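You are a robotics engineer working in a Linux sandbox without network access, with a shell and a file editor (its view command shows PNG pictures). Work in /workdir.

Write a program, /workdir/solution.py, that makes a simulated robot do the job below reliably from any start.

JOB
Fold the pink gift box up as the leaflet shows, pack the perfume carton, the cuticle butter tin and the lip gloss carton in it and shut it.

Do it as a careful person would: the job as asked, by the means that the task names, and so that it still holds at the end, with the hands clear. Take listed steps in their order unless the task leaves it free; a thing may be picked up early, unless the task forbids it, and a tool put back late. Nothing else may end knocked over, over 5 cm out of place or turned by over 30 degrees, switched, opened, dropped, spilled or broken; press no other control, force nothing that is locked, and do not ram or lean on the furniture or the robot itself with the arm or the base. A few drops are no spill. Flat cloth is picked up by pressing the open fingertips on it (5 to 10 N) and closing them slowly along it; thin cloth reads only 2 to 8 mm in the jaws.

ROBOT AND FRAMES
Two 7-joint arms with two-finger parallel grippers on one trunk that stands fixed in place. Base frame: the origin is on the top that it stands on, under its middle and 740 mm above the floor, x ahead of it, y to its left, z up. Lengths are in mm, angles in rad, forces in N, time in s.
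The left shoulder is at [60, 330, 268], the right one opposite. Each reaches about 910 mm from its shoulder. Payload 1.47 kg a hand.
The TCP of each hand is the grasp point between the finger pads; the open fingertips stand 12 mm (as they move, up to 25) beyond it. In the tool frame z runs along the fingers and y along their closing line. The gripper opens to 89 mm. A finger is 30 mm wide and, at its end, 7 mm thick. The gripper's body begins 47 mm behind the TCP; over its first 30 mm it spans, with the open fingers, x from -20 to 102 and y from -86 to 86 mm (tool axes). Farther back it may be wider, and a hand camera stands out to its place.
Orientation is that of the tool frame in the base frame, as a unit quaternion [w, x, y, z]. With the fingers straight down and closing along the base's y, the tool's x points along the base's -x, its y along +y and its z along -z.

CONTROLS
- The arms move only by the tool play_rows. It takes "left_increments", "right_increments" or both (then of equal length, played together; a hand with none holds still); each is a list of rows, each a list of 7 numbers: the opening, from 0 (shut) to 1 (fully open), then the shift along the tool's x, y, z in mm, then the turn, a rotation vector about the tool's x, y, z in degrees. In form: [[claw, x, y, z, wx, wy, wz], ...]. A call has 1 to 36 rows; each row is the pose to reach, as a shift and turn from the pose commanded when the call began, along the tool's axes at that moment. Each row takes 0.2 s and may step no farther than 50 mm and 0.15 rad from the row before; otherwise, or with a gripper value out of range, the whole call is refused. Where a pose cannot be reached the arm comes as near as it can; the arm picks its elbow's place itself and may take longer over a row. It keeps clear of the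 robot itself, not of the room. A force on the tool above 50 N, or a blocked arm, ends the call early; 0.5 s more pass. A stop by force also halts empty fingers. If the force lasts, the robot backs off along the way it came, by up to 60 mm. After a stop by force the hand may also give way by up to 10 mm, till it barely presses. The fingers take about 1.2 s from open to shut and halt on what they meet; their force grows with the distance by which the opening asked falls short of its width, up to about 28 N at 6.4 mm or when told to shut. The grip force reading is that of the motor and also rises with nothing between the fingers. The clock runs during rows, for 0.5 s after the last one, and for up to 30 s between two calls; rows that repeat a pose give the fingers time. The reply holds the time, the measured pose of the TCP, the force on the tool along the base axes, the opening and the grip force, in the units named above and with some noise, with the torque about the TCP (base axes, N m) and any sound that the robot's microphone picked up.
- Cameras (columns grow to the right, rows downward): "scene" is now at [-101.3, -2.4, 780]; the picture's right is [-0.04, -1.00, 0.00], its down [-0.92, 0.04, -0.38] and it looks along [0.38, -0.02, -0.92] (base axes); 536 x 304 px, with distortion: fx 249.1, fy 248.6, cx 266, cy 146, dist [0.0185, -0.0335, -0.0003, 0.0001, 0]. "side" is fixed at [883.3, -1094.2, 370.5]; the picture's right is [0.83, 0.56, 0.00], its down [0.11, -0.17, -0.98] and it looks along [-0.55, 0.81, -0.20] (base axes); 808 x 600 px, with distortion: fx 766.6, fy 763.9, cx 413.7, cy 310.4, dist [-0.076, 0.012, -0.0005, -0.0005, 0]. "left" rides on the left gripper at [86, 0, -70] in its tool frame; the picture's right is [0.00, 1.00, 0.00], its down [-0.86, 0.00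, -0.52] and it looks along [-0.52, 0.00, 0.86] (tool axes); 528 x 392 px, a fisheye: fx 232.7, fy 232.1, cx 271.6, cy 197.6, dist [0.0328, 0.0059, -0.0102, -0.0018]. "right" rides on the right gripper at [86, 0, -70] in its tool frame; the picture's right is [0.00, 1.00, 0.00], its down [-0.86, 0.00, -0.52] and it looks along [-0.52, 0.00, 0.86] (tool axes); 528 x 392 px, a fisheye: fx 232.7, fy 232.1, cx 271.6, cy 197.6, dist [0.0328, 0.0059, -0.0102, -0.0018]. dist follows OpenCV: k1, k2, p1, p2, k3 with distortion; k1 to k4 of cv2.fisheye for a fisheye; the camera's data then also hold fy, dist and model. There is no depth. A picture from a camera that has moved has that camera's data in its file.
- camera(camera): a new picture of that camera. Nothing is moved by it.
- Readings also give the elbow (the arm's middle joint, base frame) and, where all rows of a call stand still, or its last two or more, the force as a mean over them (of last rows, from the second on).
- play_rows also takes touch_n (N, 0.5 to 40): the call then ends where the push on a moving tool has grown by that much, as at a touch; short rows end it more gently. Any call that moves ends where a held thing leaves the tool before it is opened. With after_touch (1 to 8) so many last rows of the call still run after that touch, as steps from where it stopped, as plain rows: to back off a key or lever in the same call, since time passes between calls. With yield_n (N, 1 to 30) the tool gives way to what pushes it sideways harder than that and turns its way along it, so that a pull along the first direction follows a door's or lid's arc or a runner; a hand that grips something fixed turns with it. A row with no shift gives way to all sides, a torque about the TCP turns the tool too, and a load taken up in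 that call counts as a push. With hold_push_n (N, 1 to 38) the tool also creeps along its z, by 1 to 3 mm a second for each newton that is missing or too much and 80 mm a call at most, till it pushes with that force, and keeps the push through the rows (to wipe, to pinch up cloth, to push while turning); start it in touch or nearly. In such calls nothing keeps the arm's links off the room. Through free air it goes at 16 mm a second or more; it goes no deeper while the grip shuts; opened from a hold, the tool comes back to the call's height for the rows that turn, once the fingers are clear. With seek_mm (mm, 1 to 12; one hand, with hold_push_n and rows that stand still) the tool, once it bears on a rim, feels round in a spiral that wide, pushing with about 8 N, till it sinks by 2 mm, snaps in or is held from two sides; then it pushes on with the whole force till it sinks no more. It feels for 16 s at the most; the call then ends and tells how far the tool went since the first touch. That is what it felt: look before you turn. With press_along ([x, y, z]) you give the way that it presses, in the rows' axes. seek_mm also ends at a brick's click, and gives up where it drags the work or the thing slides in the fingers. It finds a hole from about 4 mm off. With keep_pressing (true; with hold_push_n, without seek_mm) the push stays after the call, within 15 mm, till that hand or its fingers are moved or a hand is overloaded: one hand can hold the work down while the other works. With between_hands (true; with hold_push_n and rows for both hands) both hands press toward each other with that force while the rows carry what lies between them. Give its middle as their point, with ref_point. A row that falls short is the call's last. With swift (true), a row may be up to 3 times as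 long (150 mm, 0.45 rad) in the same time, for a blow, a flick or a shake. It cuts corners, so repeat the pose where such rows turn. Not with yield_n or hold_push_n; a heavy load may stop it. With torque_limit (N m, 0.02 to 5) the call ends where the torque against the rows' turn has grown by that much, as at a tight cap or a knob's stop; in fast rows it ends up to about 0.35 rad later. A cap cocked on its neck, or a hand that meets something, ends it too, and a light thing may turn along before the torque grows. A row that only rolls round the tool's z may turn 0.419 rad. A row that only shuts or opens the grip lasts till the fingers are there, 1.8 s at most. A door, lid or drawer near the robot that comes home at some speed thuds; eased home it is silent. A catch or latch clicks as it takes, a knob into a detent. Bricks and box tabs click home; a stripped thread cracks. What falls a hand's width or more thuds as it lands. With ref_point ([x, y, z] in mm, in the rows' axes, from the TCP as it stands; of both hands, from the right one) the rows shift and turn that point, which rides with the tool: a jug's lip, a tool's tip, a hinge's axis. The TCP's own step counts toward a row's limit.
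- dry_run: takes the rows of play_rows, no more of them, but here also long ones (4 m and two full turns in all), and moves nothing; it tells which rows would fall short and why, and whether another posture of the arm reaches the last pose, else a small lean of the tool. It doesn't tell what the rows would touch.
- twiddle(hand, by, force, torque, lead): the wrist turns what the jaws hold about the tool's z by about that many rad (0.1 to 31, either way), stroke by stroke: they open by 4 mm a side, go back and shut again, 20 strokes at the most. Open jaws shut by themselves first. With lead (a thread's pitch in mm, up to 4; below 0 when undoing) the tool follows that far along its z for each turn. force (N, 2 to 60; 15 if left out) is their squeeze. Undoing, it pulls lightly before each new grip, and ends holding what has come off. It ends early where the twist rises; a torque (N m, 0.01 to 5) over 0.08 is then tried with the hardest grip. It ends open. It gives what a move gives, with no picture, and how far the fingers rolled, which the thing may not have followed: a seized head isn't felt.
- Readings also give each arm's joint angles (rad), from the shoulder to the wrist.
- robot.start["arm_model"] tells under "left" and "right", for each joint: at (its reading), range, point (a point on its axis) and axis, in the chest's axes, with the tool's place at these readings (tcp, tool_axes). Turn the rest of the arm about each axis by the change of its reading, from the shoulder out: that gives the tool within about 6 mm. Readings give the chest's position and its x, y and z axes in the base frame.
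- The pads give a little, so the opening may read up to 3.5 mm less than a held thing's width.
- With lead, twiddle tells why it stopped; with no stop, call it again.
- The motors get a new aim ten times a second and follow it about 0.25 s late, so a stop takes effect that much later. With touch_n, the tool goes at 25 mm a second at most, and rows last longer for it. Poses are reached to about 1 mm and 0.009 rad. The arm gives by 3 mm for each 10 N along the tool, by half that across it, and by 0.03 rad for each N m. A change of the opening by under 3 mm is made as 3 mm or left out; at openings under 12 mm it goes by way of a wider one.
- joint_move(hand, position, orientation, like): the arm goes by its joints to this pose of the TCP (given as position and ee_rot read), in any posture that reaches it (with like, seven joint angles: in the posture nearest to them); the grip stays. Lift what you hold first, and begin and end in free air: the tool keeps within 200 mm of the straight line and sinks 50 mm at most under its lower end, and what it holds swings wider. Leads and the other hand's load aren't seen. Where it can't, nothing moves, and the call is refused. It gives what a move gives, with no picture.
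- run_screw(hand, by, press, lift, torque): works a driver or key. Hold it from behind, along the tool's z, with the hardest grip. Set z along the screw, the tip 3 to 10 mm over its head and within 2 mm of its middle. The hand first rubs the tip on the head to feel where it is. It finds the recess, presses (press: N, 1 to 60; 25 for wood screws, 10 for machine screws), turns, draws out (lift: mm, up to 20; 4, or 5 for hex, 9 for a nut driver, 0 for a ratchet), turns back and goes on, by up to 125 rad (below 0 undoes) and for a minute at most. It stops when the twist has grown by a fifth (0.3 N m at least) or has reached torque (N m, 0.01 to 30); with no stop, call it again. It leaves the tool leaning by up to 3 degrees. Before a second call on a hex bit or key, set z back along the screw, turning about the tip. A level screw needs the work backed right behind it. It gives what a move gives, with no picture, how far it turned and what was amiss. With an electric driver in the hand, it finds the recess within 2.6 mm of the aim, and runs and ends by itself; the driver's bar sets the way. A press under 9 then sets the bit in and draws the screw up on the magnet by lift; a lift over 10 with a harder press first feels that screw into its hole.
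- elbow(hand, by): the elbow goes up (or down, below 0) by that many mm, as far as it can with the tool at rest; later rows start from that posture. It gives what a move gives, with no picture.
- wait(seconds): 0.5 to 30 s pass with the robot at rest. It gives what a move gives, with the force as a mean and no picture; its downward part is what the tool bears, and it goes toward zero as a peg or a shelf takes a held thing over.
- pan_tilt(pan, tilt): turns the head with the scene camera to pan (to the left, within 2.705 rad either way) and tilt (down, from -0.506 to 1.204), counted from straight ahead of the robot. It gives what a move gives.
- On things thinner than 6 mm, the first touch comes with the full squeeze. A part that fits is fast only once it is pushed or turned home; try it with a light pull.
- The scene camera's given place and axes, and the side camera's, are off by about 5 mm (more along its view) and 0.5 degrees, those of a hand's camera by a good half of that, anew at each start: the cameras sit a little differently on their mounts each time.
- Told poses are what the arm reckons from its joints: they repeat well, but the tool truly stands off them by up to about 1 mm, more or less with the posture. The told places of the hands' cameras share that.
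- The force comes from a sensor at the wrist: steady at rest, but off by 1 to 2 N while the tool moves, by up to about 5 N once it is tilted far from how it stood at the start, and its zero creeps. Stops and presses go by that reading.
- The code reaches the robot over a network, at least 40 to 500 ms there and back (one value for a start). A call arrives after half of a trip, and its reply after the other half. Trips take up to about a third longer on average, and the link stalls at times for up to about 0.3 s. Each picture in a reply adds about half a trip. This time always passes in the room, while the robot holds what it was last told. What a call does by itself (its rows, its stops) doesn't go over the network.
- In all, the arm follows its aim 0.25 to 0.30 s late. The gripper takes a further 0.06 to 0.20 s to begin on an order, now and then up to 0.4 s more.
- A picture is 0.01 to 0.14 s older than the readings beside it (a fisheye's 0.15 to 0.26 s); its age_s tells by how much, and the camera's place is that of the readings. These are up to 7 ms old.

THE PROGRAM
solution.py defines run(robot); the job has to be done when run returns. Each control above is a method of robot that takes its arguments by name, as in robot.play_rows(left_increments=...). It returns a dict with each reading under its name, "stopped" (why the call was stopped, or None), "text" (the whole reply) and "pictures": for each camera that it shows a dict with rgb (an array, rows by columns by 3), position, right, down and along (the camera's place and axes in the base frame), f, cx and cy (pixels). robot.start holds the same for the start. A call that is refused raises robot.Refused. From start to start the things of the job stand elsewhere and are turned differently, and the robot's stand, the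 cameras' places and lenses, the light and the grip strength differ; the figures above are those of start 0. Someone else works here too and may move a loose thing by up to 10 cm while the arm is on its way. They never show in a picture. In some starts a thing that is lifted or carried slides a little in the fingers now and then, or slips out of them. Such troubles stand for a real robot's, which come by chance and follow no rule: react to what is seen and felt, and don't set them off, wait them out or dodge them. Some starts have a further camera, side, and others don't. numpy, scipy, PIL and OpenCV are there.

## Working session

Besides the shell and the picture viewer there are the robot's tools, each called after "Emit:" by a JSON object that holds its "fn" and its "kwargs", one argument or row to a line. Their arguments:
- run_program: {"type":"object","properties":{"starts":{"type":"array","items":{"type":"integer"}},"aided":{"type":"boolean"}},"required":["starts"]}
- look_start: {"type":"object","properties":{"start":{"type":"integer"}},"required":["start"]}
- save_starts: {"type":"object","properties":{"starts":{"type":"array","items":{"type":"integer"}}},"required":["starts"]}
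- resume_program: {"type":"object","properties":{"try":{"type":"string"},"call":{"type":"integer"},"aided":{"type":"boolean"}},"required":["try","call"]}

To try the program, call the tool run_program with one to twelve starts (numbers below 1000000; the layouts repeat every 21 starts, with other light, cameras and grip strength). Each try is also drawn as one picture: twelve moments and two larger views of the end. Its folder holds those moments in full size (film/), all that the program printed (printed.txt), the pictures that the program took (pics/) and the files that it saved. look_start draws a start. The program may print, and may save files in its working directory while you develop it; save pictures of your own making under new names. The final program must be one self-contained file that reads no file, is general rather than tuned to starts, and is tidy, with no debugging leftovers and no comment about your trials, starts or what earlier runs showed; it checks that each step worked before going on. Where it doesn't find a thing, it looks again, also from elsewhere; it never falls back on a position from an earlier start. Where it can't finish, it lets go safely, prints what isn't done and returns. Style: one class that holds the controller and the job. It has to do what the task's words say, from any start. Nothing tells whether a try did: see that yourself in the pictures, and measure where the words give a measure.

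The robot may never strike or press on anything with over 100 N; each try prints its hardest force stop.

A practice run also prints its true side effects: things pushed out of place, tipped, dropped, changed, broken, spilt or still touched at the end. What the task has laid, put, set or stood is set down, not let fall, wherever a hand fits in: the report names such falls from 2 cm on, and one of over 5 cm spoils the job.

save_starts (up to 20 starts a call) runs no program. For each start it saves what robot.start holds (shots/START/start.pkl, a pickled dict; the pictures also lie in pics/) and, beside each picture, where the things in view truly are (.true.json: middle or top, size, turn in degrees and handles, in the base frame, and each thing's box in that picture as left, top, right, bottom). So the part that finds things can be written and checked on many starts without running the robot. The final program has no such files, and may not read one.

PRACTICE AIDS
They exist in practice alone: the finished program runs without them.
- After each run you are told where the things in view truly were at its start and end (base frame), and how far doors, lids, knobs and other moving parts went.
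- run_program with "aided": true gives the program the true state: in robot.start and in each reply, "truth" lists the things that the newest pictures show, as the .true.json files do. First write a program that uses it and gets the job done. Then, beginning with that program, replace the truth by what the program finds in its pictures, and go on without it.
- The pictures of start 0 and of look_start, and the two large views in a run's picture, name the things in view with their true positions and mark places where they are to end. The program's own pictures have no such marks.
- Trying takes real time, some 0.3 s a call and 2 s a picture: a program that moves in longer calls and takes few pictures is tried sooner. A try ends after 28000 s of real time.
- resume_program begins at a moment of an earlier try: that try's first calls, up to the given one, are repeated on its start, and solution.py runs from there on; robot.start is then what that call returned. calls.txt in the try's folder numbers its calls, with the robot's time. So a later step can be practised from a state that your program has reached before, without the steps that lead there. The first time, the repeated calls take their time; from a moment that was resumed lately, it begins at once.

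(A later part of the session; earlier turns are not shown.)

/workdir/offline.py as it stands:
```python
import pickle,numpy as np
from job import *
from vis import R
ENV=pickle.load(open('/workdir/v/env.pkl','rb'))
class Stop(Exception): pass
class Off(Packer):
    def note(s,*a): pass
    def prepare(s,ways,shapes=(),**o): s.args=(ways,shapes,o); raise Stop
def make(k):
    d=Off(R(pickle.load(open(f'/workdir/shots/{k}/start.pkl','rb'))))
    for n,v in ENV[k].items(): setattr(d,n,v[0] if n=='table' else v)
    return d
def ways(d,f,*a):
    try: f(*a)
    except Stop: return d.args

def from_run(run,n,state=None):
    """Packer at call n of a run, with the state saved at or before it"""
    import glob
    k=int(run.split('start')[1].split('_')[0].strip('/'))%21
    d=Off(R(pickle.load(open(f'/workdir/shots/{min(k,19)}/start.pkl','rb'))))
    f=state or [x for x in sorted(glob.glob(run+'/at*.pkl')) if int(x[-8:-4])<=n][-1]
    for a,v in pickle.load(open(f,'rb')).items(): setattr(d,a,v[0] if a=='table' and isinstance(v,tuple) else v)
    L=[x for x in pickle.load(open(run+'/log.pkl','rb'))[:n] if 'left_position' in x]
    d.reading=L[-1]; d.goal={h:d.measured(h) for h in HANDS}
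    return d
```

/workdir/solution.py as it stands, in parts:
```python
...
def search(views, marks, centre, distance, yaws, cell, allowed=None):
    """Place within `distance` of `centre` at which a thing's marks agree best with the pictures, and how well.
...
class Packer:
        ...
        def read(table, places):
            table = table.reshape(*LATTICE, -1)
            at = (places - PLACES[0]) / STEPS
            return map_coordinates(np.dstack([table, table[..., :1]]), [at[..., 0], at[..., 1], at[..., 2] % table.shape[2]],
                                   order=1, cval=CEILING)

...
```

```bash
cd /workdir; cat > unused.py <<'E'
import ast,re,sys
s=open('solution.py').read(); t=ast.parse(s)
words=re.findall(r'\w+',s)
for n in ast.walk(t):
    if isinstance(n,ast.FunctionDef):
        if words.count(n.name)<2 and n.name not in('run','__init__'): print('unused def',n.name)
        st={x.id for x in ast.walk(n) if isinstance(x,ast.Name) and isinstance(x.ctx,ast.Store)}|{a.arg for a in n.args.args}
        ld={x.id for x in ast.walk(n) if isinstance(x,ast.Name) and isinstance(x.ctx,ast.Load)}
        if st-ld-{'_'}: print(n.name,st-ld-{'_'})
for n in t.body:
    if isinstance(n,ast.Assign):
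        for x in ast.walk(n):
            if isinstance(x,ast.Name) and isinstance(x.ctx,ast.Store) and words.count(x.id)<2: print('unused const',x.id)
    if isinstance(n,(ast.Import,ast.ImportFrom)):
        for a in n.names:
            if words.count(a.name)<2: print('unused import',a.name)
for a in set(re.findall(r'self\.(\w+)',s)):
    if len(re.findall(r'self\.'+a+r'\b',s))<2 and not re.search('def '+a,s): print('attr once',a)
E
python unused.py; export OMP_NUM_THREADS=1; python -c "import solution"; timeout 500 python t17.py 2>&1 | tail -8
```

```text
search {'total'}
mounted {'self'}
scan_creases {'self'}
unused import numpy
BAD 87_start123 739 lip  pick vis 0.81 e 10 0 dist 221 merit 1.00 edges 1.00 within 0.81 without 0.00
BAD 87_start125 707 lip  out vis 0.62 e 11 0 dist 182 merit 1.00 edges 0.95 within 0.87 without 0.01
miss 87_start125 724 lip  out vis 1.00 e 70 14 dist 502 merit 1.00 edges 0.93 within 0.90 without 0.36
BAD 087_start72 495 lip  out vis 0.52 e 19 0 dist 185 merit 1.00 edges 0.98 within 0.74 without 0.03
perf {'box good': 93, 'box hid': 32, 'out good': 20, 'pick good': 20} err 1.2 4.2
cuti {'box good': 76, 'box hid': 13, 'out good': 28, 'out hid': 28, 'pick good': 19} err 1.5 5.8
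lip  {'box good': 57, 'box hid': 4, 'out BAD': 7, 'out good': 36, 'out hid': 40, 'out miss': 1, 'pick BAD': 1, 'pick good': 20} err 1.5 5.5
32.37766480445862
```

Emit:
{"fn": "run_program", "kwargs": {
  "starts": [210,212,216,217,218,219,223,224,228,229,225,221]
}}

```text
start 210: the program ran to its end; ended at 2013 s after 775 calls; force stops 0; side effects: none; picture: runs/088_start210/film.png
truly, at the start (base frame, mm): pink gift box middle [195.0, -210.0, 2.0], turned 90.0 degrees; perfume carton middle [242.0, 240.0, 13.0], turned -6.0 degrees; pink gift box inside top [191.0, -210.0, 3.0], turned 90.0 degrees; cuticle butter tin middle [234.0, 160.0, 13.0], turned -6.0 degrees; lip gloss carton middle [249.0, 309.0, 13.0], turned -6.0 degrees; pink gift box front wall middle [281.0, -210.0, 2.0], turned to 0.0 degrees (shut 90.0, open 0.0); pink gift box right front ear middle [279.0, -96.0, 2.0], turned to -0.0 degrees (shut 90.0, open 0.0); pink gift box left front ear middle [280.0, -324.0, 2.0], turned to -0.0 degrees (shut 90.0, open 0.0); present tray middle [241.0, 230.0, 5.0], turned -6.0 degrees; pink gift box right outer wall middle [195.0, -85.0, 2.0], turned to -0.0 degrees (shut 90.0, open 0.0); pink gift box right wall top middle [194.0, -51.0, 2.0], turned to 0.0 degrees (shut 90.0, open 0.0); pink gift box right inner wall middle [194.0, -16.0, 2.0], turned to 0.0 degrees (shut 90.0, open 0.0); pink gift box left outer wall middle [196.0, -335.0, 2.0], turned to -0.0 degrees (shut 90.0, open 0.0); pink gift box left wall top middle [197.0, -370.0, 2.0], turned to 0.0 degrees (shut 90.0, open 0.0); pink gift box back wall middle [110.0, -211.0, 2.0], turned to -0.0 degrees (shut 90.0, open 0.0); pink gift box right back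 ear middle [111.0, -97.0, 2.0], turned to 0.0 degrees (shut 90.0, open 0.0)
truly, at the end (base frame, mm): pink gift box middle [300.0, -179.0, 2.0], turned 91.0 degrees; perfume carton middle [291.0, -233.0, 12.0], turned 2.0 degrees; pink gift box inside top [296.0, -179.0, 3.0], turned 91.0 degrees; cuticle butter tin middle [278.0, -173.0, 12.0], turned -6.0 degrees; lip gloss carton middle [295.0, -125.0, 12.0], turned 0.0 degrees; pink gift box right wall top middle [299.0, -89.0, 64.0], turned to 94.3 degrees (shut 90.0, open 0.0); pink gift box right back ear middle [269.0, -89.0, 31.0], turned to 89.5 degrees (shut 90.0, open 0.0); pink gift box back wall middle [247.0, -180.0, 33.0], turned to 91.2 degrees (shut 90.0, open 0.0); pink gift box lid middle [300.0, -179.0, 62.0], turned to 91.0 degrees (shut 90.0, open 0.0); pink gift box right lid wing middle [298.0, -97.0, 39.0], turned to 89.1 degrees (shut 90.0, open 0.0); pink gift box right inner wall middle [299.0, -93.0, 33.0], turned to 85.1 degrees (shut 90.0, open 0.0); pink gift box right outer wall middle [299.0, -86.0, 33.0], turned to 89.6 degrees (shut 90.0, open 0.0); pink gift box right front ear middle [330.0, -89.0, 32.0], turned to 89.5 degrees (shut 90.0, open 0.0); pink gift box left wall top middle [301.0, -269.0, 64.0], turned to 92.4 degrees (shut 90.0, open 0.0); pink gift box left back ear middle [271.0, -270.0, 31.0], turned to 89.5 degrees (shut 90.0, open 0.0); pink gift box tuck flap middle [351.0, -179.0, 32.0], turned to 88.6 degrees (shut 90.0, open 0.0)
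truly, parts that move: pink gift box front wall turns from 90 (shut) to 0 (open) degrees: 0 at the start, 0 to 140.8 on the way, 89.2 at the end; pink gift box right front ear turns from 90 (shut) to 0 (open) degrees: -0 at the start, -12.2 to 139.5 on the way, 89.5 at the end; pink gift box left front ear turns from 90 (shut) to 0 (open) degrees: -0 at the start, -12.2 to 138.8 on the way, 89.5 at the end; pink gift box right outer wall turns from 90 (shut) to 0 (open) degrees: -0 at the start, -0 to 90.4 on the way, 89.6 at the end; pink gift box right wall top turns from 90 (shut) to 0 (open) degrees: 0 at the start, 0 to 97.7 on the way, 94.3 at the end; pink gift box right inner wall turns from 90 (shut) to 0 (open) degrees: 0 at the start, 0 to 108.3 on the way, 85.1 at the end; pink gift box left outer wall turns from 90 (shut) to 0 (open) degrees: -0 at the start, -0 to 90.4 on the way, 89.6 at the end; pink gift box left wall top turns from 90 (shut) to 0 (open) degrees: 0 at the start, -2.3 to 97.9 on the way, 92.4 at the end
The box is folded, packed and shut.

start 212: the program ran to its end; ended at 2174 s after 868 calls; force stops 0; side effects: none; picture: runs/088_start212/film.png
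truly, at the start (base frame, mm): pink gift box middle [100.0, -158.0, 2.0], turned -94.0 degrees; perfume carton middle [186.0, -546.0, 13.0], turned -83.0 degrees; pink gift box inside top [104.0, -158.0, 3.0], turned -94.0 degrees; cuticle butter tin middle [107.0, -556.0, 13.0], turned -83.0 degrees; lip gloss carton middle [256.0, -538.0, 13.0], turned -83.0 degrees; gift box leaflet middle [492.0, -152.0, 133.0], turned -94.0 degrees; pink gift box tuck flap middle [349.0, -175.0, 2.0], turned to -0.0 degrees (shut 90.0, open 0.0); pink gift box left lid wing middle [277.0, -65.0, 2.0], turned to 0.0 degrees (shut 90.0, open 0.0); present tray middle [177.0, -548.0, 5.0], turned -83.0 degrees; pink gift box lid middle [269.0, -170.0, 2.0], turned to -0.0 degrees (shut 90.0, open 0.0); pink gift box left back ear middle [192.0, -50.0, 2.0], turned to 0.0 degrees (shut 90.0, open 0.0); pink gift box back wall middle [186.0, -164.0, 2.0], turned to -0.0 degrees (shut 90.0, open 0.0); pink gift box right lid wing middle [262.0, -275.0, 2.0], turned to 0.0 degrees (shut 90.0, open 0.0); pink gift box right inner wall middle [87.0, -352.0, 2.0], turned to 0.0 degrees (shut 90.0, open 0.0); pink gift box right wall top middle [89.0, -318.0, 2.0], turned to 0.0 degrees (shut 90.0, open 0.0); pink gift box left wall top middle [111.0, 1.0, 2.0], turned to 0.0 degrees (shut 90.0, open 0.0)
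truly, at the end (base frame, mm): pink gift box middle [301.0, -180.0, 2.0], turned 75.0 degrees; perfume carton middle [309.0, -122.0, 12.0], turned -16.0 degrees; pink gift box inside top [298.0, -179.0, 3.0], turned 75.0 degrees; lip gloss carton middle [284.0, -230.0, 12.0], turned -13.0 degrees; pink gift box left wall top middle [279.0, -267.0, 64.0], turned to 91.3 degrees (shut 90.0, open 0.0); gift box leaflet middle [494.0, -161.0, 133.0], turned -95.0 degrees; pink gift box right wall top middle [324.0, -93.0, 64.0], turned to 93.5 degrees (shut 90.0, open 0.0); pink gift box left lid wing middle [280.0, -260.0, 39.0], turned to 89.0 degrees (shut 90.0, open 0.0); pink gift box left outer wall middle [278.0, -271.0, 33.0], turned to 89.6 degrees (shut 90.0, open 0.0); pink gift box left inner wall middle [280.0, -264.0, 33.0], turned to 88.1 degrees (shut 90.0, open 0.0); pink gift box lid middle [301.0, -180.0, 62.0], turned to 91.3 degrees (shut 90.0, open 0.0); pink gift box left back ear middle [250.0, -260.0, 31.0], turned to 89.5 degrees (shut 90.0, open 0.0); pink gift box front wall middle [354.0, -194.0, 33.0], turned to 89.2 degrees (shut 90.0, open 0.0); pink gift box tuck flap middle [351.0, -193.0, 32.0], turned to 88.3 degrees (shut 90.0, open 0.0); pink gift box right lid wing middle [321.0, -100.0, 39.0], turned to 89.0 degrees (shut 90.0, open 0.0); pink gift box right outer wall middle [325.0, -90.0, 33.0], turned to 89.6 degrees (shut 90.0, open 0.0)
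truly, parts that move: pink gift box tuck flap turns from 90 (shut) to 0 (open) degrees: -0 at the start, -0 to 144.9 on the way, 88.3 at the end; pink gift box left lid wing turns from 90 (shut) to 0 (open) degrees: 0 at the start, 0 to 150.2 on the way, 89 at the end; pink gift box lid turns from 90 (shut) to 0 (open) degrees: -0 at the start, -35.7 to 91.3 on the way, 91.3 at the end; pink gift box left back ear turns from 90 (shut) to 0 (open) degrees: 0 at the start, -7.5 to 140.5 on the way, 89.5 at the end; pink gift box back wall turns from 90 (shut) to 0 (open) degrees: -0 at the start, -0.1 to 139.8 on the way, 91.2 at the end; pink gift box right lid wing turns from 90 (shut) to 0 (open) degrees: 0 at the start, -0.4 to 151.6 on the way, 89 at the end; pink gift box right inner wall turns from 90 (shut) to 0 (open) degrees: 0 at the start, 0 to 107.7 on the way, 85.8 at the end; pink gift box right wall top turns from 90 (shut) to 0 (open) degrees: 0 at the start, 0 to 97.8 on the way, 93.5 at the end
The box is folded, packed and shut.

start 216: the program ran to its end; ended at 2524 s after 915 calls; force stops 1, the hardest at 50 N; side effects: none; picture: runs/088_start216/film.png
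truly, at the start (base frame, mm): pink gift box middle [144.0, -140.0, 2.0], turned 71.0 degrees; perfume carton middle [428.0, 42.0, 13.0], turned 142.0 degrees; pink gift box inside top [140.0, -139.0, 3.0], turned 71.0 degrees; cuticle butter tin middle [477.0, 106.0, 13.0], turned 142.0 degrees; lip gloss carton middle [386.0, -13.0, 13.0], turned 142.0 degrees; present tray middle [434.0, 50.0, 5.0], turned 142.0 degrees; pink gift box front wall middle [224.0, -169.0, 2.0], turned to 0.0 degrees (shut 90.0, open 0.0); pink gift box left front ear middle [185.0, -276.0, 2.0], turned to -0.0 degrees (shut 90.0, open 0.0); pink gift box right inner wall middle [208.0, 43.0, 2.0], turned to 0.0 degrees (shut 90.0, open 0.0); pink gift box right front ear middle [261.0, -61.0, 2.0], turned to -0.0 degrees (shut 90.0, open 0.0); pink gift box right wall top middle [197.0, 10.0, 2.0], turned to 0.0 degrees (shut 90.0, open 0.0); pink gift box right outer wall middle [185.0, -22.0, 2.0], turned to -0.0 degrees (shut 90.0, open 0.0); pink gift box left outer wall middle [102.0, -258.0, 2.0], turned to -0.0 degrees (shut 90.0, open 0.0); pink gift box left wall top middle [90.0, -291.0, 2.0], turned to 0.0 degrees (shut 90.0, open 0.0); pink gift box right back ear middle [102.0, -5.0, 2.0], turned to 0.0 degrees (shut 90.0, open 0.0); pink gift box left inner wall middle [79.0, -323.0, 2.0], turned to 0.0 degrees (shut 90.0, open 0.0)
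truly, at the end (base frame, mm): pink gift box middle [281.0, 80.0, 2.0], turned 74.0 degrees; perfume carton middle [255.0, 31.0, 12.0], turned -14.0 degrees; cuticle butter tin middle [258.0, 91.0, 12.0], turned -16.0 degrees; lip gloss carton middle [291.0, 133.0, 12.0], turned -17.0 degrees; pink gift box left wall top middle [257.0, -6.0, 64.0], turned to 92.4 degrees (shut 90.0, open 0.0); pink gift box left back ear middle [228.0, 2.0, 31.0], turned to 89.5 degrees (shut 90.0, open 0.0); pink gift box left lid wing middle [258.0, 1.0, 39.0], turned to 89.0 degrees (shut 90.0, open 0.0); pink gift box left outer wall middle [256.0, -10.0, 33.0], turned to 89.6 degrees (shut 90.0, open 0.0); pink gift box left inner wall middle [258.0, -3.0, 33.0], turned to 87.0 degrees (shut 90.0, open 0.0); pink gift box lid middle [281.0, 80.0, 62.0], turned to 91.3 degrees (shut 90.0, open 0.0); pink gift box back wall middle [230.0, 95.0, 33.0], turned to 91.2 degrees (shut 90.0, open 0.0); pink gift box left front ear middle [286.0, -15.0, 32.0], turned to 89.5 degrees (shut 90.0, open 0.0); pink gift box tuck flap middle [330.0, 66.0, 32.0], turned to 88.3 degrees (shut 90.0, open 0.0); pink gift box front wall middle [333.0, 66.0, 33.0], turned to 89.2 degrees (shut 90.0, open 0.0); pink gift box right wall top middle [305.0, 167.0, 64.0], turned to 94.1 degrees (shut 90.0, open 0.0); pink gift box right lid wing middle [302.0, 160.0, 39.0], turned to 90.0 degrees (shut 90.0, open 0.0)
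truly, parts that move: pink gift box front wall turns from 90 (shut) to 0 (open) degrees: 0 at the start, 0 to 143.6 on the way, 89.2 at the end; pink gift box left front ear turns from 90 (shut) to 0 (open) degrees: -0 at the start, -19.8 to 138.2 on the way, 89.5 at the end; pink gift box right inner wall turns from 90 (shut) to 0 (open) degrees: 0 at the start, 0 to 107.4 on the way, 85.2 at the end; pink gift box right front ear turns from 90 (shut) to 0 (open) degrees: -0 at the start, -19.8 to 138.3 on the way, 89.5 at the end; pink gift box right wall top turns from 90 (shut) to 0 (open) degrees: 0 at the start, 0 to 96.1 on the way, 94.1 at the end; pink gift box right outer wall turns from 90 (shut) to 0 (open) degrees: -0 at the start, -0 to 90.4 on the way, 89.6 at the end; pink gift box left outer wall turns from 90 (shut) to 0 (open) degrees: -0 at the start, -0.2 to 90.4 on the way, 89.6 at the end; pink gift box left wall top turns from 90 (shut) to 0 (open) degrees: 0 at the start, -1 to 98.2 on the way, 92.4 at the end
Trying again to fold the front wall up: stopped in row 4 (right hand): the force on the tool passed its limit at 50 N (the readings are from after the stop); the commanded pose is now the measured one
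The box is folded, packed and shut.

start 217: the program ran to its end; ended at 2415 s after 1003 calls; force stops 1, the hardest at 51 N; side effects: none; picture: runs/088_start217/film.png
truly, at the start (base frame, mm): pink gift box middle [42.0, -169.0, 2.0], turned -84.0 degrees; perfume carton middle [57.0, -566.0, 13.0], turned -173.0 degrees; pink gift box inside top [46.0, -169.0, 3.0], turned -84.0 degrees; cuticle butter tin middle [48.0, -487.0, 13.0], turned -173.0 degrees; lip gloss carton middle [65.0, -636.0, 13.0], turned -173.0 degrees; present tray middle [56.0, -556.0, 5.0], turned -173.0 degrees; pink gift box tuck flap middle [290.0, -142.0, 2.0], turned to -0.0 degrees (shut 90.0, open 0.0); gift box leaflet middle [442.0, -303.0, 133.0], turned -93.0 degrees; pink gift box left lid wing middle [200.0, -46.0, 2.0], turned to 0.0 degrees (shut 90.0, open 0.0); pink gift box lid middle [211.0, -151.0, 2.0], turned to -0.0 degrees (shut 90.0, open 0.0); pink gift box left back ear middle [114.0, -47.0, 2.0], turned to 0.0 degrees (shut 90.0, open 0.0); pink gift box right lid wing middle [222.0, -255.0, 2.0], turned to 0.0 degrees (shut 90.0, open 0.0); pink gift box back wall middle [127.0, -160.0, 2.0], turned to -0.0 degrees (shut 90.0, open 0.0); pink gift box right inner wall middle [63.0, -362.0, 2.0], turned to 0.0 degrees (shut 90.0, open 0.0)
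truly, at the end (base frame, mm): pink gift box middle [218.0, -96.0, 2.0], turned -165.0 degrees; perfume carton middle [170.0, -123.0, 12.0], turned -76.0 degrees; pink gift box inside top [219.0, -100.0, 3.0], turned -165.0 degrees; cuticle butter tin middle [223.0, -119.0, 12.0], turned -28.0 degrees; lip gloss carton middle [271.0, -86.0, 12.0], turned -73.0 degrees; pink gift box left wall top middle [305.0, -73.0, 64.0], turned to 91.6 degrees (shut 90.0, open 0.0); pink gift box lid middle [218.0, -97.0, 62.0], turned to 91.2 degrees (shut 90.0, open 0.0); pink gift box left lid wing middle [298.0, -76.0, 39.0], turned to 89.1 degrees (shut 90.0, open 0.0); pink gift box left inner wall middle [302.0, -74.0, 33.0], turned to 87.7 degrees (shut 90.0, open 0.0); pink gift box left outer wall middle [308.0, -72.0, 33.0], turned to 89.6 degrees (shut 90.0, open 0.0); pink gift box left back ear middle [313.0, -101.0, 31.0], turned to 89.5 degrees (shut 90.0, open 0.0); pink gift box left front ear middle [297.0, -43.0, 32.0], turned to 89.5 degrees (shut 90.0, open 0.0); pink gift box back wall middle [232.0, -148.0, 33.0], turned to 91.2 degrees (shut 90.0, open 0.0); pink gift box tuck flap middle [205.0, -47.0, 32.0], turned to 88.4 degrees (shut 90.0, open 0.0); pink gift box front wall middle [204.0, -44.0, 33.0], turned to 89.2 degrees (shut 90.0, open 0.0); pink gift box right wall top middle [131.0, -120.0, 65.0], turned to 90.8 degrees (shut 90.0, open 0.0)
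truly, parts that move: pink gift box tuck flap turns from 90 (shut) to 0 (open) degrees: -0 at the start, -0 to 143.8 on the way, 88.4 at the end; pink gift box left lid wing turns from 90 (shut) to 0 (open) degrees: 0 at the start, 0 to 150.8 on the way, 89.1 at the end; pink gift box lid turns from 90 (shut) to 0 (open) degrees: -0 at the start, -35 to 91.3 on the way, 91.2 at the end; pink gift box left back ear turns from 90 (shut) to 0 (open) degrees: 0 at the start, -9.5 to 138.2 on the way, 89.5 at the end; pink gift box right lid wing turns from 90 (shut) to 0 (open) degrees: 0 at the start, 0 to 150.1 on the way, 89 at the end; pink gift box back wall turns from 90 (shut) to 0 (open) degrees: -0 at the start, -0.1 to 140.7 on the way, 91.2 at the end; pink gift box right inner wall turns from 90 (shut) to 0 (open) degrees: 0 at the start, -0.8 to 109.3 on the way, 88.6 at the end; pink gift box right back ear turns from 90 (shut) to 0 (open) degrees: 0 at the start, -1 to 135.9 on the way, 89.5 at the end
Trying again to fold the front wall up: the left hand fell short
Trying again to fold the front wall up: stopped in row 2 (right hand): the force on the tool passed its limit at 51 N (the readings are from after the stop) (hand on the other arm); the commanded pose is now the measured one
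Trying again to roll a side wall in: the box is not where it was
The box is folded, packed and shut.

start 218: the program ran to its end; ended at 1998 s after 829 calls; force stops 0; side effects: none; picture: runs/088_start218/film.png
truly, at the start (base frame, mm): pink gift box middle [162.0, 44.0, 2.0], turned 72.0 degrees; perfume carton middle [137.0, 498.0, 13.0], turned -71.0 degrees; pink gift box inside top [159.0, 45.0, 3.0], turned 72.0 degrees; cuticle butter tin middle [62.0, 472.0, 13.0], turned -71.0 degrees; lip gloss carton middle [203.0, 521.0, 13.0], turned -71.0 degrees; present tray middle [128.0, 495.0, 5.0], turned -71.0 degrees; pink gift box right front ear middle [277.0, 127.0, 2.0], turned to -0.0 degrees (shut 90.0, open 0.0); pink gift box front wall middle [244.0, 18.0, 2.0], turned to 0.0 degrees (shut 90.0, open 0.0); pink gift box left front ear middle [208.0, -90.0, 2.0], turned to -0.0 degrees (shut 90.0, open 0.0); pink gift box right outer wall middle [200.0, 163.0, 2.0], turned to -0.0 degrees (shut 90.0, open 0.0); pink gift box right wall top middle [211.0, 197.0, 2.0], turned to 0.0 degrees (shut 90.0, open 0.0); pink gift box right inner wall middle [221.0, 229.0, 2.0], turned to 0.0 degrees (shut 90.0, open 0.0)
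truly, at the end (base frame, mm): pink gift box middle [179.0, 60.0, 2.0], turned -150.0 degrees; perfume carton middle [227.0, 77.0, 12.0], turned -59.0 degrees; pink gift box inside top [181.0, 57.0, 3.0], turned -150.0 degrees; cuticle butter tin middle [186.0, 37.0, 12.0], turned -15.0 degrees; lip gloss carton middle [132.0, 30.0, 12.0], turned -61.0 degrees; pink gift box left wall top middle [257.0, 106.0, 64.0], turned to 92.9 degrees (shut 90.0, open 0.0); pink gift box back wall middle [206.0, 14.0, 33.0], turned to 91.0 degrees (shut 90.0, open 0.0); pink gift box left back ear middle [272.0, 80.0, 31.0], turned to 89.5 degrees (shut 90.0, open 0.0); pink gift box lid middle [179.0, 60.0, 63.0], turned to 90.4 degrees (shut 90.0, open 0.0); pink gift box left lid wing middle [251.0, 101.0, 40.0], turned to 89.0 degrees (shut 90.0, open 0.0); pink gift box left inner wall middle [254.0, 104.0, 33.0], turned to 86.5 degrees (shut 90.0, open 0.0); pink gift box left outer wall middle [260.0, 107.0, 33.0], turned to 89.6 degrees (shut 90.0, open 0.0); pink gift box left front ear middle [242.0, 132.0, 32.0], turned to 89.5 degrees (shut 90.0, open 0.0); pink gift box right wall top middle [101.0, 15.0, 64.0], turned to 93.7 degrees (shut 90.0, open 0.0); pink gift box right back ear middle [116.0, -11.0, 31.0], turned to 89.5 degrees (shut 90.0, open 0.0); pink gift box tuck flap middle [153.0, 105.0, 34.0], turned to 89.2 degrees (shut 90.0, open 0.0)
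truly, parts that move: pink gift box right front ear turns from 90 (shut) to 0 (open) degrees: -0 at the start, -7.4 to 140.8 on the way, 89.5 at the end; pink gift box front wall turns from 90 (shut) to 0 (open) degrees: 0 at the start, 0 to 138.5 on the way, 89.3 at the end; pink gift box left front ear turns from 90 (shut) to 0 (open) degrees: -0 at the start, -7.4 to 138.6 on the way, 89.5 at the end; pink gift box right outer wall turns from 90 (shut) to 0 (open) degrees: -0 at the start, -0.1 to 90.4 on the way, 89.6 at the end; pink gift box right wall top turns from 90 (shut) to 0 (open) degrees: 0 at the start, -1.7 to 94.9 on the way, 93.7 at the end; pink gift box right inner wall turns from 90 (shut) to 0 (open) degrees: 0 at the start, 0 to 109.1 on the way, 85.6 at the end; pink gift box right back ear turns from 90 (shut) to 0 (open) degrees: 0 at the start, -9 to 138.4 on the way, 89.5 at the end; pink gift box back wall turns from 90 (shut) to 0 (open) degrees: -0 at the start, -0.1 to 140.5 on the way, 91 at the end
The box is folded, packed and shut.

start 219: the program ran to its end; ended at 1761 s after 706 calls; force stops 0; side effects: none; picture: runs/088_start219/film.png
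truly, at the start (base frame, mm): pink gift box middle [184.0, -114.0, 2.0], turned 56.0 degrees; perfume carton middle [505.0, 158.0, 13.0], turned -65.0 degrees; pink gift box inside top [181.0, -111.0, 3.0], turned 56.0 degrees; cuticle butter tin middle [432.0, 125.0, 13.0], turned -65.0 degrees; lip gloss carton middle [569.0, 187.0, 13.0], turned -65.0 degrees; present tray middle [496.0, 154.0, 5.0], turned -65.0 degrees; pink gift box right front ear middle [318.0, -66.0, 2.0], turned to -0.0 degrees (shut 90.0, open 0.0); pink gift box front wall middle [255.0, -161.0, 2.0], turned to 0.0 degrees (shut 90.0, open 0.0); pink gift box right wall top middle [273.0, 19.0, 2.0], turned to 0.0 degrees (shut 90.0, open 0.0); pink gift box right outer wall middle [254.0, -10.0, 2.0], turned to -0.0 degrees (shut 90.0, open 0.0); pink gift box right inner wall middle [292.0, 48.0, 2.0], turned to 0.0 degrees (shut 90.0, open 0.0); pink gift box left front ear middle [191.0, -255.0, 2.0], turned to -0.0 degrees (shut 90.0, open 0.0); pink gift box right back ear middle [178.0, 28.0, 2.0], turned to 0.0 degrees (shut 90.0, open 0.0)
truly, at the end (base frame, mm): pink gift box middle [340.0, -19.0, 2.0], turned 105.0 degrees; perfume carton middle [347.0, -76.0, 12.0], turned 16.0 degrees; pink gift box inside top [336.0, -20.0, 3.0], turned 105.0 degrees; cuticle butter tin middle [318.0, -23.0, 12.0], turned -50.0 degrees; lip gloss carton middle [321.0, 32.0, 12.0], turned 14.0 degrees; pink gift box right wall top middle [316.0, 68.0, 64.0], turned to 94.0 degrees (shut 90.0, open 0.0); pink gift box right back ear middle [288.0, 61.0, 31.0], turned to 89.5 degrees (shut 90.0, open 0.0); pink gift box right lid wing middle [317.0, 60.0, 39.0], turned to 89.4 degrees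 (shut 90.0, open 0.0); pink gift box right outer wall middle [315.0, 72.0, 33.0], turned to 89.6 degrees (shut 90.0, open 0.0); pink gift box right inner wall middle [317.0, 65.0, 33.0], turned to 85.3 degrees (shut 90.0, open 0.0); pink gift box lid middle [340.0, -19.0, 62.0], turned to 91.2 degrees (shut 90.0, open 0.0); pink gift box back wall middle [288.0, -33.0, 33.0], turned to 91.2 degrees (shut 90.0, open 0.0); pink gift box right front ear middle [346.0, 76.0, 32.0], turned to 89.5 degrees (shut 90.0, open 0.0); pink gift box tuck flap middle [389.0, -5.0, 32.0], turned to 88.5 degrees (shut 90.0, open 0.0); pink gift box front wall middle [392.0, -4.0, 33.0], turned to 89.2 degrees (shut 90.0, open 0.0); pink gift box left wall top middle [363.0, -106.0, 64.0], turned to 92.3 degrees (shut 90.0, open 0.0)
truly, parts that move: pink gift box right front ear turns from 90 (shut) to 0 (open) degrees: -0 at the start, -8.1 to 142.2 on the way, 89.5 at the end; pink gift box front wall turns from 90 (shut) to 0 (open) degrees: 0 at the start, 0 to 138.8 on the way, 89.2 at the end; pink gift box right wall top turns from 90 (shut) to 0 (open) degrees: 0 at the start, 0 to 94.8 on the way, 94 at the end; pink gift box right outer wall turns from 90 (shut) to 0 (open) degrees: -0 at the start, -0.1 to 90.4 on the way, 89.6 at the end; pink gift box right inner wall turns from 90 (shut) to 0 (open) degrees: 0 at the start, 0 to 108.6 on the way, 85.3 at the end; pink gift box left front ear turns from 90 (shut) to 0 (open) degrees: -0 at the start, -8.1 to 141.9 on the way, 89.5 at the end; pink gift box right back ear turns from 90 (shut) to 0 (open) degrees: 0 at the start, -0.9 to 138.9 on the way, 89.5 at the end; pink gift box right lid wing turns from 90 (shut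) to 0 (open) degrees: 0 at the start, 0 to 151.5 on the way, 89.4 at the end
The box is folded, packed and shut.

start 223: the program ran to its end; ended at 2026 s after 828 calls; force stops 1, the hardest at 50 N; side effects: none; picture: runs/088_start223/film.png
truly, at the start (base frame, mm): pink gift box middle [152.0, -106.0, 2.0], turned 107.0 degrees; perfume carton middle [224.0, 256.0, 13.0], turned 180.0 degrees; pink gift box inside top [148.0, -108.0, 3.0], turned 107.0 degrees; cuticle butter tin middle [225.0, 336.0, 13.0], turned 180.0 degrees; lip gloss carton middle [223.0, 186.0, 13.0], turned 180.0 degrees; pink gift box front wall middle [234.0, -82.0, 2.0], turned to 0.0 degrees (shut 90.0, open 0.0); pink gift box left front ear middle [265.0, -191.0, 2.0], turned to -0.0 degrees (shut 90.0, open 0.0); pink gift box right front ear middle [200.0, 27.0, 2.0], turned to -0.0 degrees (shut 90.0, open 0.0); present tray middle [224.0, 266.0, 5.0], turned 180.0 degrees; pink gift box left outer wall middle [188.0, -226.0, 2.0], turned to -0.0 degrees (shut 90.0, open 0.0); pink gift box left wall top middle [198.0, -260.0, 2.0], turned to 0.0 degrees (shut 90.0, open 0.0); pink gift box right outer wall middle [116.0, 13.0, 2.0], turned to -0.0 degrees (shut 90.0, open 0.0); pink gift box left inner wall middle [208.0, -292.0, 2.0], turned to 0.0 degrees (shut 90.0, open 0.0); pink gift box right wall top middle [106.0, 47.0, 2.0], turned to 0.0 degrees (shut 90.0, open 0.0)
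truly, at the end (base frame, mm): pink gift box middle [199.0, -99.0, 2.0], turned -165.0 degrees; perfume carton middle [250.0, -98.0, 12.0], turned -76.0 degrees; pink gift box inside top [200.0, -103.0, 3.0], turned -165.0 degrees; cuticle butter tin middle [200.0, -124.0, 12.0], turned -48.0 degrees; lip gloss carton middle [146.0, -117.0, 12.0], turned -76.0 degrees; pink gift box lid middle [199.0, -100.0, 63.0], turned to 90.4 degrees (shut 90.0, open 0.0); pink gift box tuck flap middle [185.0, -50.0, 34.0], turned to 89.2 degrees (shut 90.0, open 0.0); pink gift box front wall middle [185.0, -47.0, 33.0], turned to 89.3 degrees (shut 90.0, open 0.0); pink gift box left wall top middle [286.0, -76.0, 64.0], turned to 91.7 degrees (shut 90.0, open 0.0); pink gift box right wall top middle [111.0, -122.0, 64.0], turned to 94.2 degrees (shut 90.0, open 0.0); pink gift box left lid wing middle [278.0, -79.0, 40.0], turned to 89.0 degrees (shut 90.0, open 0.0); pink gift box right lid wing middle [119.0, -121.0, 40.0], turned to 89.0 degrees (shut 90.0, open 0.0); pink gift box back wall middle [212.0, -151.0, 33.0], turned to 91.0 degrees (shut 90.0, open 0.0); pink gift box left front ear middle [278.0, -47.0, 32.0], turned to 89.5 degrees (shut 90.0, open 0.0); pink gift box right front ear middle [104.0, -93.0, 32.0], turned to 89.5 degrees (shut 90.0, open 0.0); pink gift box left inner wall middle [282.0, -77.0, 33.0], turned to 87.6 degrees (shut 90.0, open 0.0)
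truly, parts that move: pink gift box front wall turns from 90 (shut) to 0 (open) degrees: 0 at the start, 0 to 141.9 on the way, 89.3 at the end; pink gift box left front ear turns from 90 (shut) to 0 (open) degrees: -0 at the start, -14.5 to 140.6 on the way, 89.5 at the end; pink gift box right front ear turns from 90 (shut) to 0 (open) degrees: -0 at the start, -14.5 to 141.6 on the way, 89.5 at the end; pink gift box left outer wall turns from 90 (shut) to 0 (open) degrees: -0 at the start, -0 to 90.4 on the way, 89.6 at the end; pink gift box left wall top turns from 90 (shut) to 0 (open) degrees: 0 at the start, 0 to 98.1 on the way, 91.7 at the end; pink gift box right outer wall turns from 90 (shut) to 0 (open) degrees: -0 at the start, -0.1 to 90.4 on the way, 89.6 at the end; pink gift box left inner wall turns from 90 (shut) to 0 (open) degrees: 0 at the start, 0 to 109.5 on the way, 87.6 at the end; pink gift box right wall top turns from 90 (shut) to 0 (open) degrees: 0 at the start, -1 to 97 on the way, 94.2 at the end
Trying again to fold the front wall up: stopped in row 7 (left hand): the force on the tool passed its limit at 50 N (the readings are from after the stop); the commanded pose is now the measured one
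The box is folded, packed and shut.

start 224: the program ran to its end; ended at 116 s after 58 calls; force stops 0; side effects: none; picture: runs/088_start224/film.png
truly, at the start (base frame, mm): pink gift box middle [113.0, -123.0, 2.0], turned -86.0 degrees; perfume carton middle [233.0, -525.0, 13.0], turned -132.0 degrees; pink gift box inside top [117.0, -123.0, 3.0], turned -86.0 degrees; cuticle butter tin middle [173.0, -471.0, 13.0], turned -132.0 degrees; lip gloss carton middle [285.0, -572.0, 13.0], turned -132.0 degrees; gift box leaflet middle [491.0, -157.0, 133.0], turned -86.0 degrees; pink gift box tuck flap middle [362.0, -106.0, 2.0], turned to -0.0 degrees (shut 90.0, open 0.0); pink gift box lid middle [282.0, -111.0, 2.0], turned to -0.0 degrees (shut 90.0, open 0.0); pink gift box left lid wing middle [274.0, -6.0, 2.0], turned to 0.0 degrees (shut 90.0, open 0.0); pink gift box right lid wing middle [289.0, -216.0, 2.0], turned to 0.0 degrees (shut 90.0, open 0.0); pink gift box back wall middle [198.0, -117.0, 2.0], turned to -0.0 degrees (shut 90.0, open 0.0); pink gift box left back ear middle [188.0, -4.0, 2.0], turned to 0.0 degrees (shut 90.0, open 0.0); pink gift box right back ear middle [205.0, -231.0, 2.0], turned to 0.0 degrees (shut 90.0, open 0.0); present tray middle [225.0, -518.0, 5.0], turned -132.0 degrees; pink gift box left outer wall middle [104.0, 1.0, 2.0], turned to -0.0 degrees (shut 90.0, open 0.0); pink gift box left wall top middle [101.0, 36.0, 2.0], turned to 0.0 degrees (shut 90.0, open 0.0)
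truly, at the end (base frame, mm): pink gift box middle [113.0, -123.0, 2.0], turned -86.0 degrees; perfume carton middle [233.0, -525.0, 13.0], turned -132.0 degrees; pink gift box inside top [117.0, -123.0, 3.0], turned -86.0 degrees; cuticle butter tin middle [173.0, -471.0, 13.0], turned -132.0 degrees; lip gloss carton middle [285.0, -572.0, 13.0], turned -132.0 degrees; gift box leaflet middle [491.0, -157.0, 133.0], turned -86.0 degrees; present tray middle [225.0, -518.0, 5.0], turned -132.0 degrees; pink gift box tuck flap middle [362.0, -106.0, 2.0], turned to -0.0 degrees (shut 90.0, open 0.0); pink gift box left lid wing middle [274.0, -6.0, 2.0], turned to 0.0 degrees (shut 90.0, open 0.0)
truly, parts that move: pink gift box tuck flap turns from 90 (shut) to 0 (open) degrees: -0 at the start, -0 to -0 on the way, -0 at the end; pink gift box lid turns from 90 (shut) to 0 (open) degrees: -0 at the start, -0 to -0 on the way, -0 at the end; pink gift box left lid wing turns from 90 (shut) to 0 (open) degrees: 0 at the start, 0 to 0 on the way, 0 at the end; pink gift box right lid wing turns from 90 (shut) to 0 (open) degrees: 0 at the start, 0 to 0 on the way, 0 at the end; pink gift box back wall turns from 90 (shut) to 0 (open) degrees: -0 at the start, -0 to -0 on the way, -0 at the end; pink gift box left back ear turns from 90 (shut) to 0 (open) degrees: 0 at the start, 0 to 0 on the way, 0 at the end; pink gift box right back ear turns from 90 (shut) to 0 (open) degrees: 0 at the start, 0 to 0 on the way, 0 at the end; pink gift box left outer wall turns from 90 (shut) to 0 (open) degrees: -0 at the start, -0 to -0 on the way, -0 at the end
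Stopped: the blank, the leaflet or the tray of presents cannot be found. Not done: find the things, make room, fold the box up, pack the presents, shut the box, tidy up.

start 228: the program ran to its end; ended at 2457 s after 976 calls; force stops 0; side effects: none; picture: runs/088_start228/film.png
truly, at the start (base frame, mm): pink gift box middle [55.0, -163.0, 2.0], turned -83.0 degrees; perfume carton middle [92.0, -523.0, 13.0], turned -71.0 degrees; pink gift box inside top [59.0, -163.0, 3.0], turned -83.0 degrees; cuticle butter tin middle [16.0, -549.0, 13.0], turned -71.0 degrees; lip gloss carton middle [158.0, -501.0, 13.0], turned -71.0 degrees; gift box leaflet middle [434.0, -154.0, 133.0], turned -81.0 degrees; pink gift box tuck flap middle [303.0, -135.0, 2.0], turned to -0.0 degrees (shut 90.0, open 0.0); pink gift box left lid wing middle [211.0, -39.0, 2.0], turned to 0.0 degrees (shut 90.0, open 0.0); pink gift box lid middle [223.0, -144.0, 2.0], turned to -0.0 degrees (shut 90.0, open 0.0); pink gift box right lid wing middle [235.0, -248.0, 2.0], turned to 0.0 degrees (shut 90.0, open 0.0); pink gift box left back ear middle [125.0, -41.0, 2.0], turned to 0.0 degrees (shut 90.0, open 0.0); pink gift box back wall middle [140.0, -153.0, 2.0], turned to -0.0 degrees (shut 90.0, open 0.0); present tray middle [83.0, -527.0, 5.0], turned -71.0 degrees; pink gift box right back ear middle [151.0, -267.0, 2.0], turned to 0.0 degrees (shut 90.0, open 0.0); pink gift box left outer wall middle [41.0, -39.0, 2.0], turned to -0.0 degrees (shut 90.0, open 0.0)
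truly, at the end (base frame, mm): pink gift box middle [195.0, -98.0, 2.0], turned -165.0 degrees; perfume carton middle [145.0, -122.0, 12.0], turned 106.0 degrees; pink gift box inside top [196.0, -102.0, 3.0], turned -165.0 degrees; cuticle butter tin middle [205.0, -120.0, 12.0], turned 66.0 degrees; gift box leaflet middle [435.0, -155.0, 133.0], turned -82.0 degrees; pink gift box back wall middle [209.0, -149.0, 33.0], turned to 91.2 degrees (shut 90.0, open 0.0); pink gift box left back ear middle [290.0, -102.0, 31.0], turned to 89.5 degrees (shut 90.0, open 0.0); pink gift box left wall top middle [282.0, -74.0, 64.0], turned to 92.3 degrees (shut 90.0, open 0.0); pink gift box left lid wing middle [275.0, -77.0, 39.0], turned to 89.0 degrees (shut 90.0, open 0.0); pink gift box lid middle [195.0, -98.0, 62.0], turned to 91.2 degrees (shut 90.0, open 0.0); pink gift box left inner wall middle [278.0, -75.0, 33.0], turned to 87.0 degrees (shut 90.0, open 0.0); pink gift box left outer wall middle [285.0, -73.0, 33.0], turned to 89.6 degrees (shut 90.0, open 0.0); pink gift box left front ear middle [274.0, -44.0, 32.0], turned to 89.5 degrees (shut 90.0, open 0.0); pink gift box right back ear middle [116.0, -150.0, 31.0], turned to 89.5 degrees (shut 90.0, open 0.0); pink gift box right wall top middle [108.0, -122.0, 65.0], turned to 90.5 degrees (shut 90.0, open 0.0); pink gift box right lid wing middle [116.0, -121.0, 39.0], turned to 89.1 degrees (shut 90.0, open 0.0)
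truly, parts that move: pink gift box tuck flap turns from 90 (shut) to 0 (open) degrees: -0 at the start, -0 to 144.5 on the way, 88.4 at the end; pink gift box left lid wing turns from 90 (shut) to 0 (open) degrees: 0 at the start, 0 to 150.7 on the way, 89 at the end; pink gift box lid turns from 90 (shut) to 0 (open) degrees: -0 at the start, -35.1 to 91.4 on the way, 91.2 at the end; pink gift box right lid wing turns from 90 (shut) to 0 (open) degrees: 0 at the start, 0 to 150.9 on the way, 89.1 at the end; pink gift box left back ear turns from 90 (shut) to 0 (open) degrees: 0 at the start, -7.8 to 139.2 on the way, 89.5 at the end; pink gift box back wall turns from 90 (shut) to 0 (open) degrees: -0 at the start, -0.1 to 139.9 on the way, 91.2 at the end; pink gift box right back ear turns from 90 (shut) to 0 (open) degrees: 0 at the start, -7.8 to 140.1 on the way, 89.5 at the end; pink gift box left outer wall turns from 90 (shut) to 0 (open) degrees: -0 at the start, -0 to 90.4 on the way, 89.6 at the end
Trying again to fold the front wall up: the left hand fell short
Trying again to bend the tuck flap: there is no free way for the right hand
Trying again to fold the back wall up: there is no free way for the right hand
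Trying again to turn a front ear in: there is no free way for the right hand
Trying again to fold a wing of the lid: the left hand fell short
The box is folded, packed and shut.

start 229: the program ran to its end; ended at 2188 s after 841 calls; force stops 0; side effects: none; picture: runs/088_start229/film.png
truly, at the start (base frame, mm): pink gift box middle [112.0, -170.0, 2.0], turned -91.0 degrees; perfume carton middle [110.0, -569.0, 13.0], turned -149.0 degrees; pink gift box inside top [116.0, -170.0, 3.0], turned -91.0 degrees; cuticle butter tin middle [69.0, -500.0, 13.0], turned -149.0 degrees; lip gloss carton middle [146.0, -629.0, 13.0], turned -149.0 degrees; gift box leaflet middle [487.0, -160.0, 133.0], turned -92.0 degrees; pink gift box left lid wing middle [283.0, -68.0, 2.0], turned to 0.0 degrees (shut 90.0, open 0.0); pink gift box tuck flap middle [361.0, -175.0, 2.0], turned to -0.0 degrees (shut 90.0, open 0.0); present tray middle [105.0, -560.0, 5.0], turned -149.0 degrees; pink gift box lid middle [281.0, -173.0, 2.0], turned to -0.0 degrees (shut 90.0, open 0.0); pink gift box left back ear middle [198.0, -58.0, 2.0], turned to 0.0 degrees (shut 90.0, open 0.0); pink gift box back wall middle [197.0, -172.0, 2.0], turned to -0.0 degrees (shut 90.0, open 0.0); pink gift box right lid wing middle [279.0, -278.0, 2.0], turned to 0.0 degrees (shut 90.0, open 0.0); pink gift box right inner wall middle [108.0, -364.0, 2.0], turned to 0.0 degrees (shut 90.0, open 0.0); pink gift box left wall top middle [115.0, -10.0, 2.0], turned to 0.0 degrees (shut 90.0, open 0.0); pink gift box left inner wall middle [116.0, 24.0, 2.0], turned to 0.0 degrees (shut 90.0, open 0.0)
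truly, at the end (base frame, mm): pink gift box middle [300.0, -199.0, 2.0], turned 90.0 degrees; perfume carton middle [290.0, -147.0, 12.0], turned 0.0 degrees; pink gift box inside top [296.0, -199.0, 3.0], turned 90.0 degrees; cuticle butter tin middle [278.0, -200.0, 12.0], turned -116.0 degrees; lip gloss carton middle [296.0, -251.0, 12.0], turned -178.0 degrees; pink gift box left wall top middle [300.0, -289.0, 64.0], turned to 92.0 degrees (shut 90.0, open 0.0); pink gift box left front ear middle [331.0, -289.0, 32.0], turned to 89.5 degrees (shut 90.0, open 0.0); pink gift box left lid wing middle [299.0, -281.0, 39.0], turned to 89.0 degrees (shut 90.0, open 0.0); pink gift box left outer wall middle [300.0, -293.0, 33.0], turned to 89.6 degrees (shut 90.0, open 0.0); pink gift box left inner wall middle [300.0, -285.0, 33.0], turned to 87.3 degrees (shut 90.0, open 0.0); pink gift box left back ear middle [271.0, -289.0, 31.0], turned to 89.5 degrees (shut 90.0, open 0.0); pink gift box lid middle [300.0, -199.0, 62.0], turned to 91.2 degrees (shut 90.0, open 0.0); gift box leaflet middle [490.0, -161.0, 133.0], turned -92.0 degrees; pink gift box front wall middle [355.0, -199.0, 33.0], turned to 89.2 degrees (shut 90.0, open 0.0); pink gift box tuck flap middle [352.0, -199.0, 32.0], turned to 88.4 degrees (shut 90.0, open 0.0); pink gift box back wall middle [247.0, -199.0, 33.0], turned to 91.2 degrees (shut 90.0, open 0.0)
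truly, parts that move: pink gift box left lid wing turns from 90 (shut) to 0 (open) degrees: 0 at the start, 0 to 151.1 on the way, 89 at the end; pink gift box tuck flap turns from 90 (shut) to 0 (open) degrees: -0 at the start, -0 to 141.2 on the way, 88.4 at the end; pink gift box lid turns from 90 (shut) to 0 (open) degrees: -0 at the start, -35.1 to 91.3 on the way, 91.2 at the end; pink gift box left back ear turns from 90 (shut) to 0 (open) degrees: 0 at the start, -9.2 to 138.1 on the way, 89.5 at the end; pink gift box back wall turns from 90 (shut) to 0 (open) degrees: -0 at the start, -0.1 to 140.6 on the way, 91.2 at the end; pink gift box right lid wing turns from 90 (shut) to 0 (open) degrees: 0 at the start, 0 to 153.3 on the way, 90.6 at the end; pink gift box right inner wall turns from 90 (shut) to 0 (open) degrees: 0 at the start, 0 to 109.4 on the way, 85.2 at the end; pink gift box left wall top turns from 90 (shut) to 0 (open) degrees: 0 at the start, -1 to 97.8 on the way, 92 at the end
The box is folded, packed and shut.

start 225: the program ran to its end; ended at 1809 s after 741 calls; force stops 0; side effects: none; picture: runs/088_start225/film.png
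truly, at the start (base frame, mm): pink gift box middle [209.0, -132.0, 2.0], turned 101.0 degrees; perfume carton middle [111.0, 189.0, 13.0], turned 90.0 degrees; pink gift box inside top [205.0, -133.0, 3.0], turned 101.0 degrees; cuticle butter tin middle [191.0, 188.0, 13.0], turned 90.0 degrees; lip gloss carton middle [41.0, 189.0, 13.0], turned 90.0 degrees; pink gift box front wall middle [292.0, -115.0, 2.0], turned to 0.0 degrees (shut 90.0, open 0.0); pink gift box left front ear middle [314.0, -227.0, 2.0], turned to -0.0 degrees (shut 90.0, open 0.0); pink gift box right front ear middle [269.0, -4.0, 2.0], turned to -0.0 degrees (shut 90.0, open 0.0); pink gift box left outer wall middle [234.0, -255.0, 2.0], turned to -0.0 degrees (shut 90.0, open 0.0); present tray middle [121.0, 189.0, 5.0], turned 90.0 degrees; pink gift box left wall top middle [240.0, -289.0, 2.0], turned to 0.0 degrees (shut 90.0, open 0.0); pink gift box right inner wall middle [170.0, 58.0, 2.0], turned to 0.0 degrees (shut 90.0, open 0.0); pink gift box right outer wall middle [184.0, -10.0, 2.0], turned to -0.0 degrees (shut 90.0, open 0.0); pink gift box left inner wall middle [247.0, -322.0, 2.0], turned to 0.0 degrees (shut 90.0, open 0.0); pink gift box right wall top middle [177.0, 25.0, 2.0], turned to 0.0 degrees (shut 90.0, open 0.0); pink gift box back wall middle [125.0, -149.0, 2.0], turned to -0.0 degrees (shut 90.0, open 0.0)
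truly, at the end (base frame, mm): pink gift box middle [302.0, -178.0, 2.0], turned 90.0 degrees; perfume carton middle [292.0, -235.0, 12.0], turned -176.0 degrees; pink gift box inside top [298.0, -178.0, 3.0], turned 90.0 degrees; cuticle butter tin middle [277.0, -176.0, 12.0], turned 134.0 degrees; lip gloss carton middle [297.0, -122.0, 12.0], turned 179.0 degrees; pink gift box lid middle [301.0, -178.0, 62.0], turned to 91.1 degrees (shut 90.0, open 0.0); pink gift box front wall middle [356.0, -179.0, 33.0], turned to 89.2 degrees (shut 90.0, open 0.0); pink gift box tuck flap middle [353.0, -179.0, 32.0], turned to 88.5 degrees (shut 90.0, open 0.0); pink gift box left wall top middle [301.0, -269.0, 65.0], turned to 89.7 degrees (shut 90.0, open 0.0); pink gift box right wall top middle [302.0, -88.0, 64.0], turned to 94.3 degrees (shut 90.0, open 0.0); pink gift box left front ear middle [332.0, -269.0, 32.0], turned to 89.5 degrees (shut 90.0, open 0.0); pink gift box left lid wing middle [300.0, -261.0, 39.0], turned to 89.0 degrees (shut 90.0, open 0.0); pink gift box right front ear middle [332.0, -88.0, 32.0], turned to 89.5 degrees (shut 90.0, open 0.0); pink gift box right lid wing middle [301.0, -96.0, 39.0], turned to 89.8 degrees (shut 90.0, open 0.0); pink gift box left inner wall middle [301.0, -265.0, 34.0], turned to 89.7 degrees (shut 90.0, open 0.0); pink gift box left outer wall middle [301.0, -272.0, 33.0], turned to 89.6 degrees (shut 90.0, open 0.0)
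truly, parts that move: pink gift box front wall turns from 90 (shut) to 0 (open) degrees: 0 at the start, 0 to 142.5 on the way, 89.2 at the end; pink gift box left front ear turns from 90 (shut) to 0 (open) degrees: -0 at the start, -16.8 to 139.1 on the way, 89.5 at the end; pink gift box right front ear turns from 90 (shut) to 0 (open) degrees: -0 at the start, -16.8 to 139.7 on the way, 89.5 at the end; pink gift box left outer wall turns from 90 (shut) to 0 (open) degrees: -0 at the start, -0.1 to 90.4 on the way, 89.6 at the end; pink gift box left wall top turns from 90 (shut) to 0 (open) degrees: 0 at the start, -1.1 to 98 on the way, 89.7 at the end; pink gift box right inner wall turns from 90 (shut) to 0 (open) degrees: 0 at the start, -0.1 to 101.4 on the way, 85.1 at the end; pink gift box right outer wall turns from 90 (shut) to 0 (open) degrees: -0 at the start, -0 to 90.4 on the way, 89.6 at the end; pink gift box left inner wall turns from 90 (shut) to 0 (open) degrees: 0 at the start, 0 to 108.6 on the way, 89.7 at the end
The box is folded, packed and shut.

start 221: the program ran to its end; ended at 2407 s after 917 calls; force stops 0; side effects: none; picture: runs/088_start221/film.png
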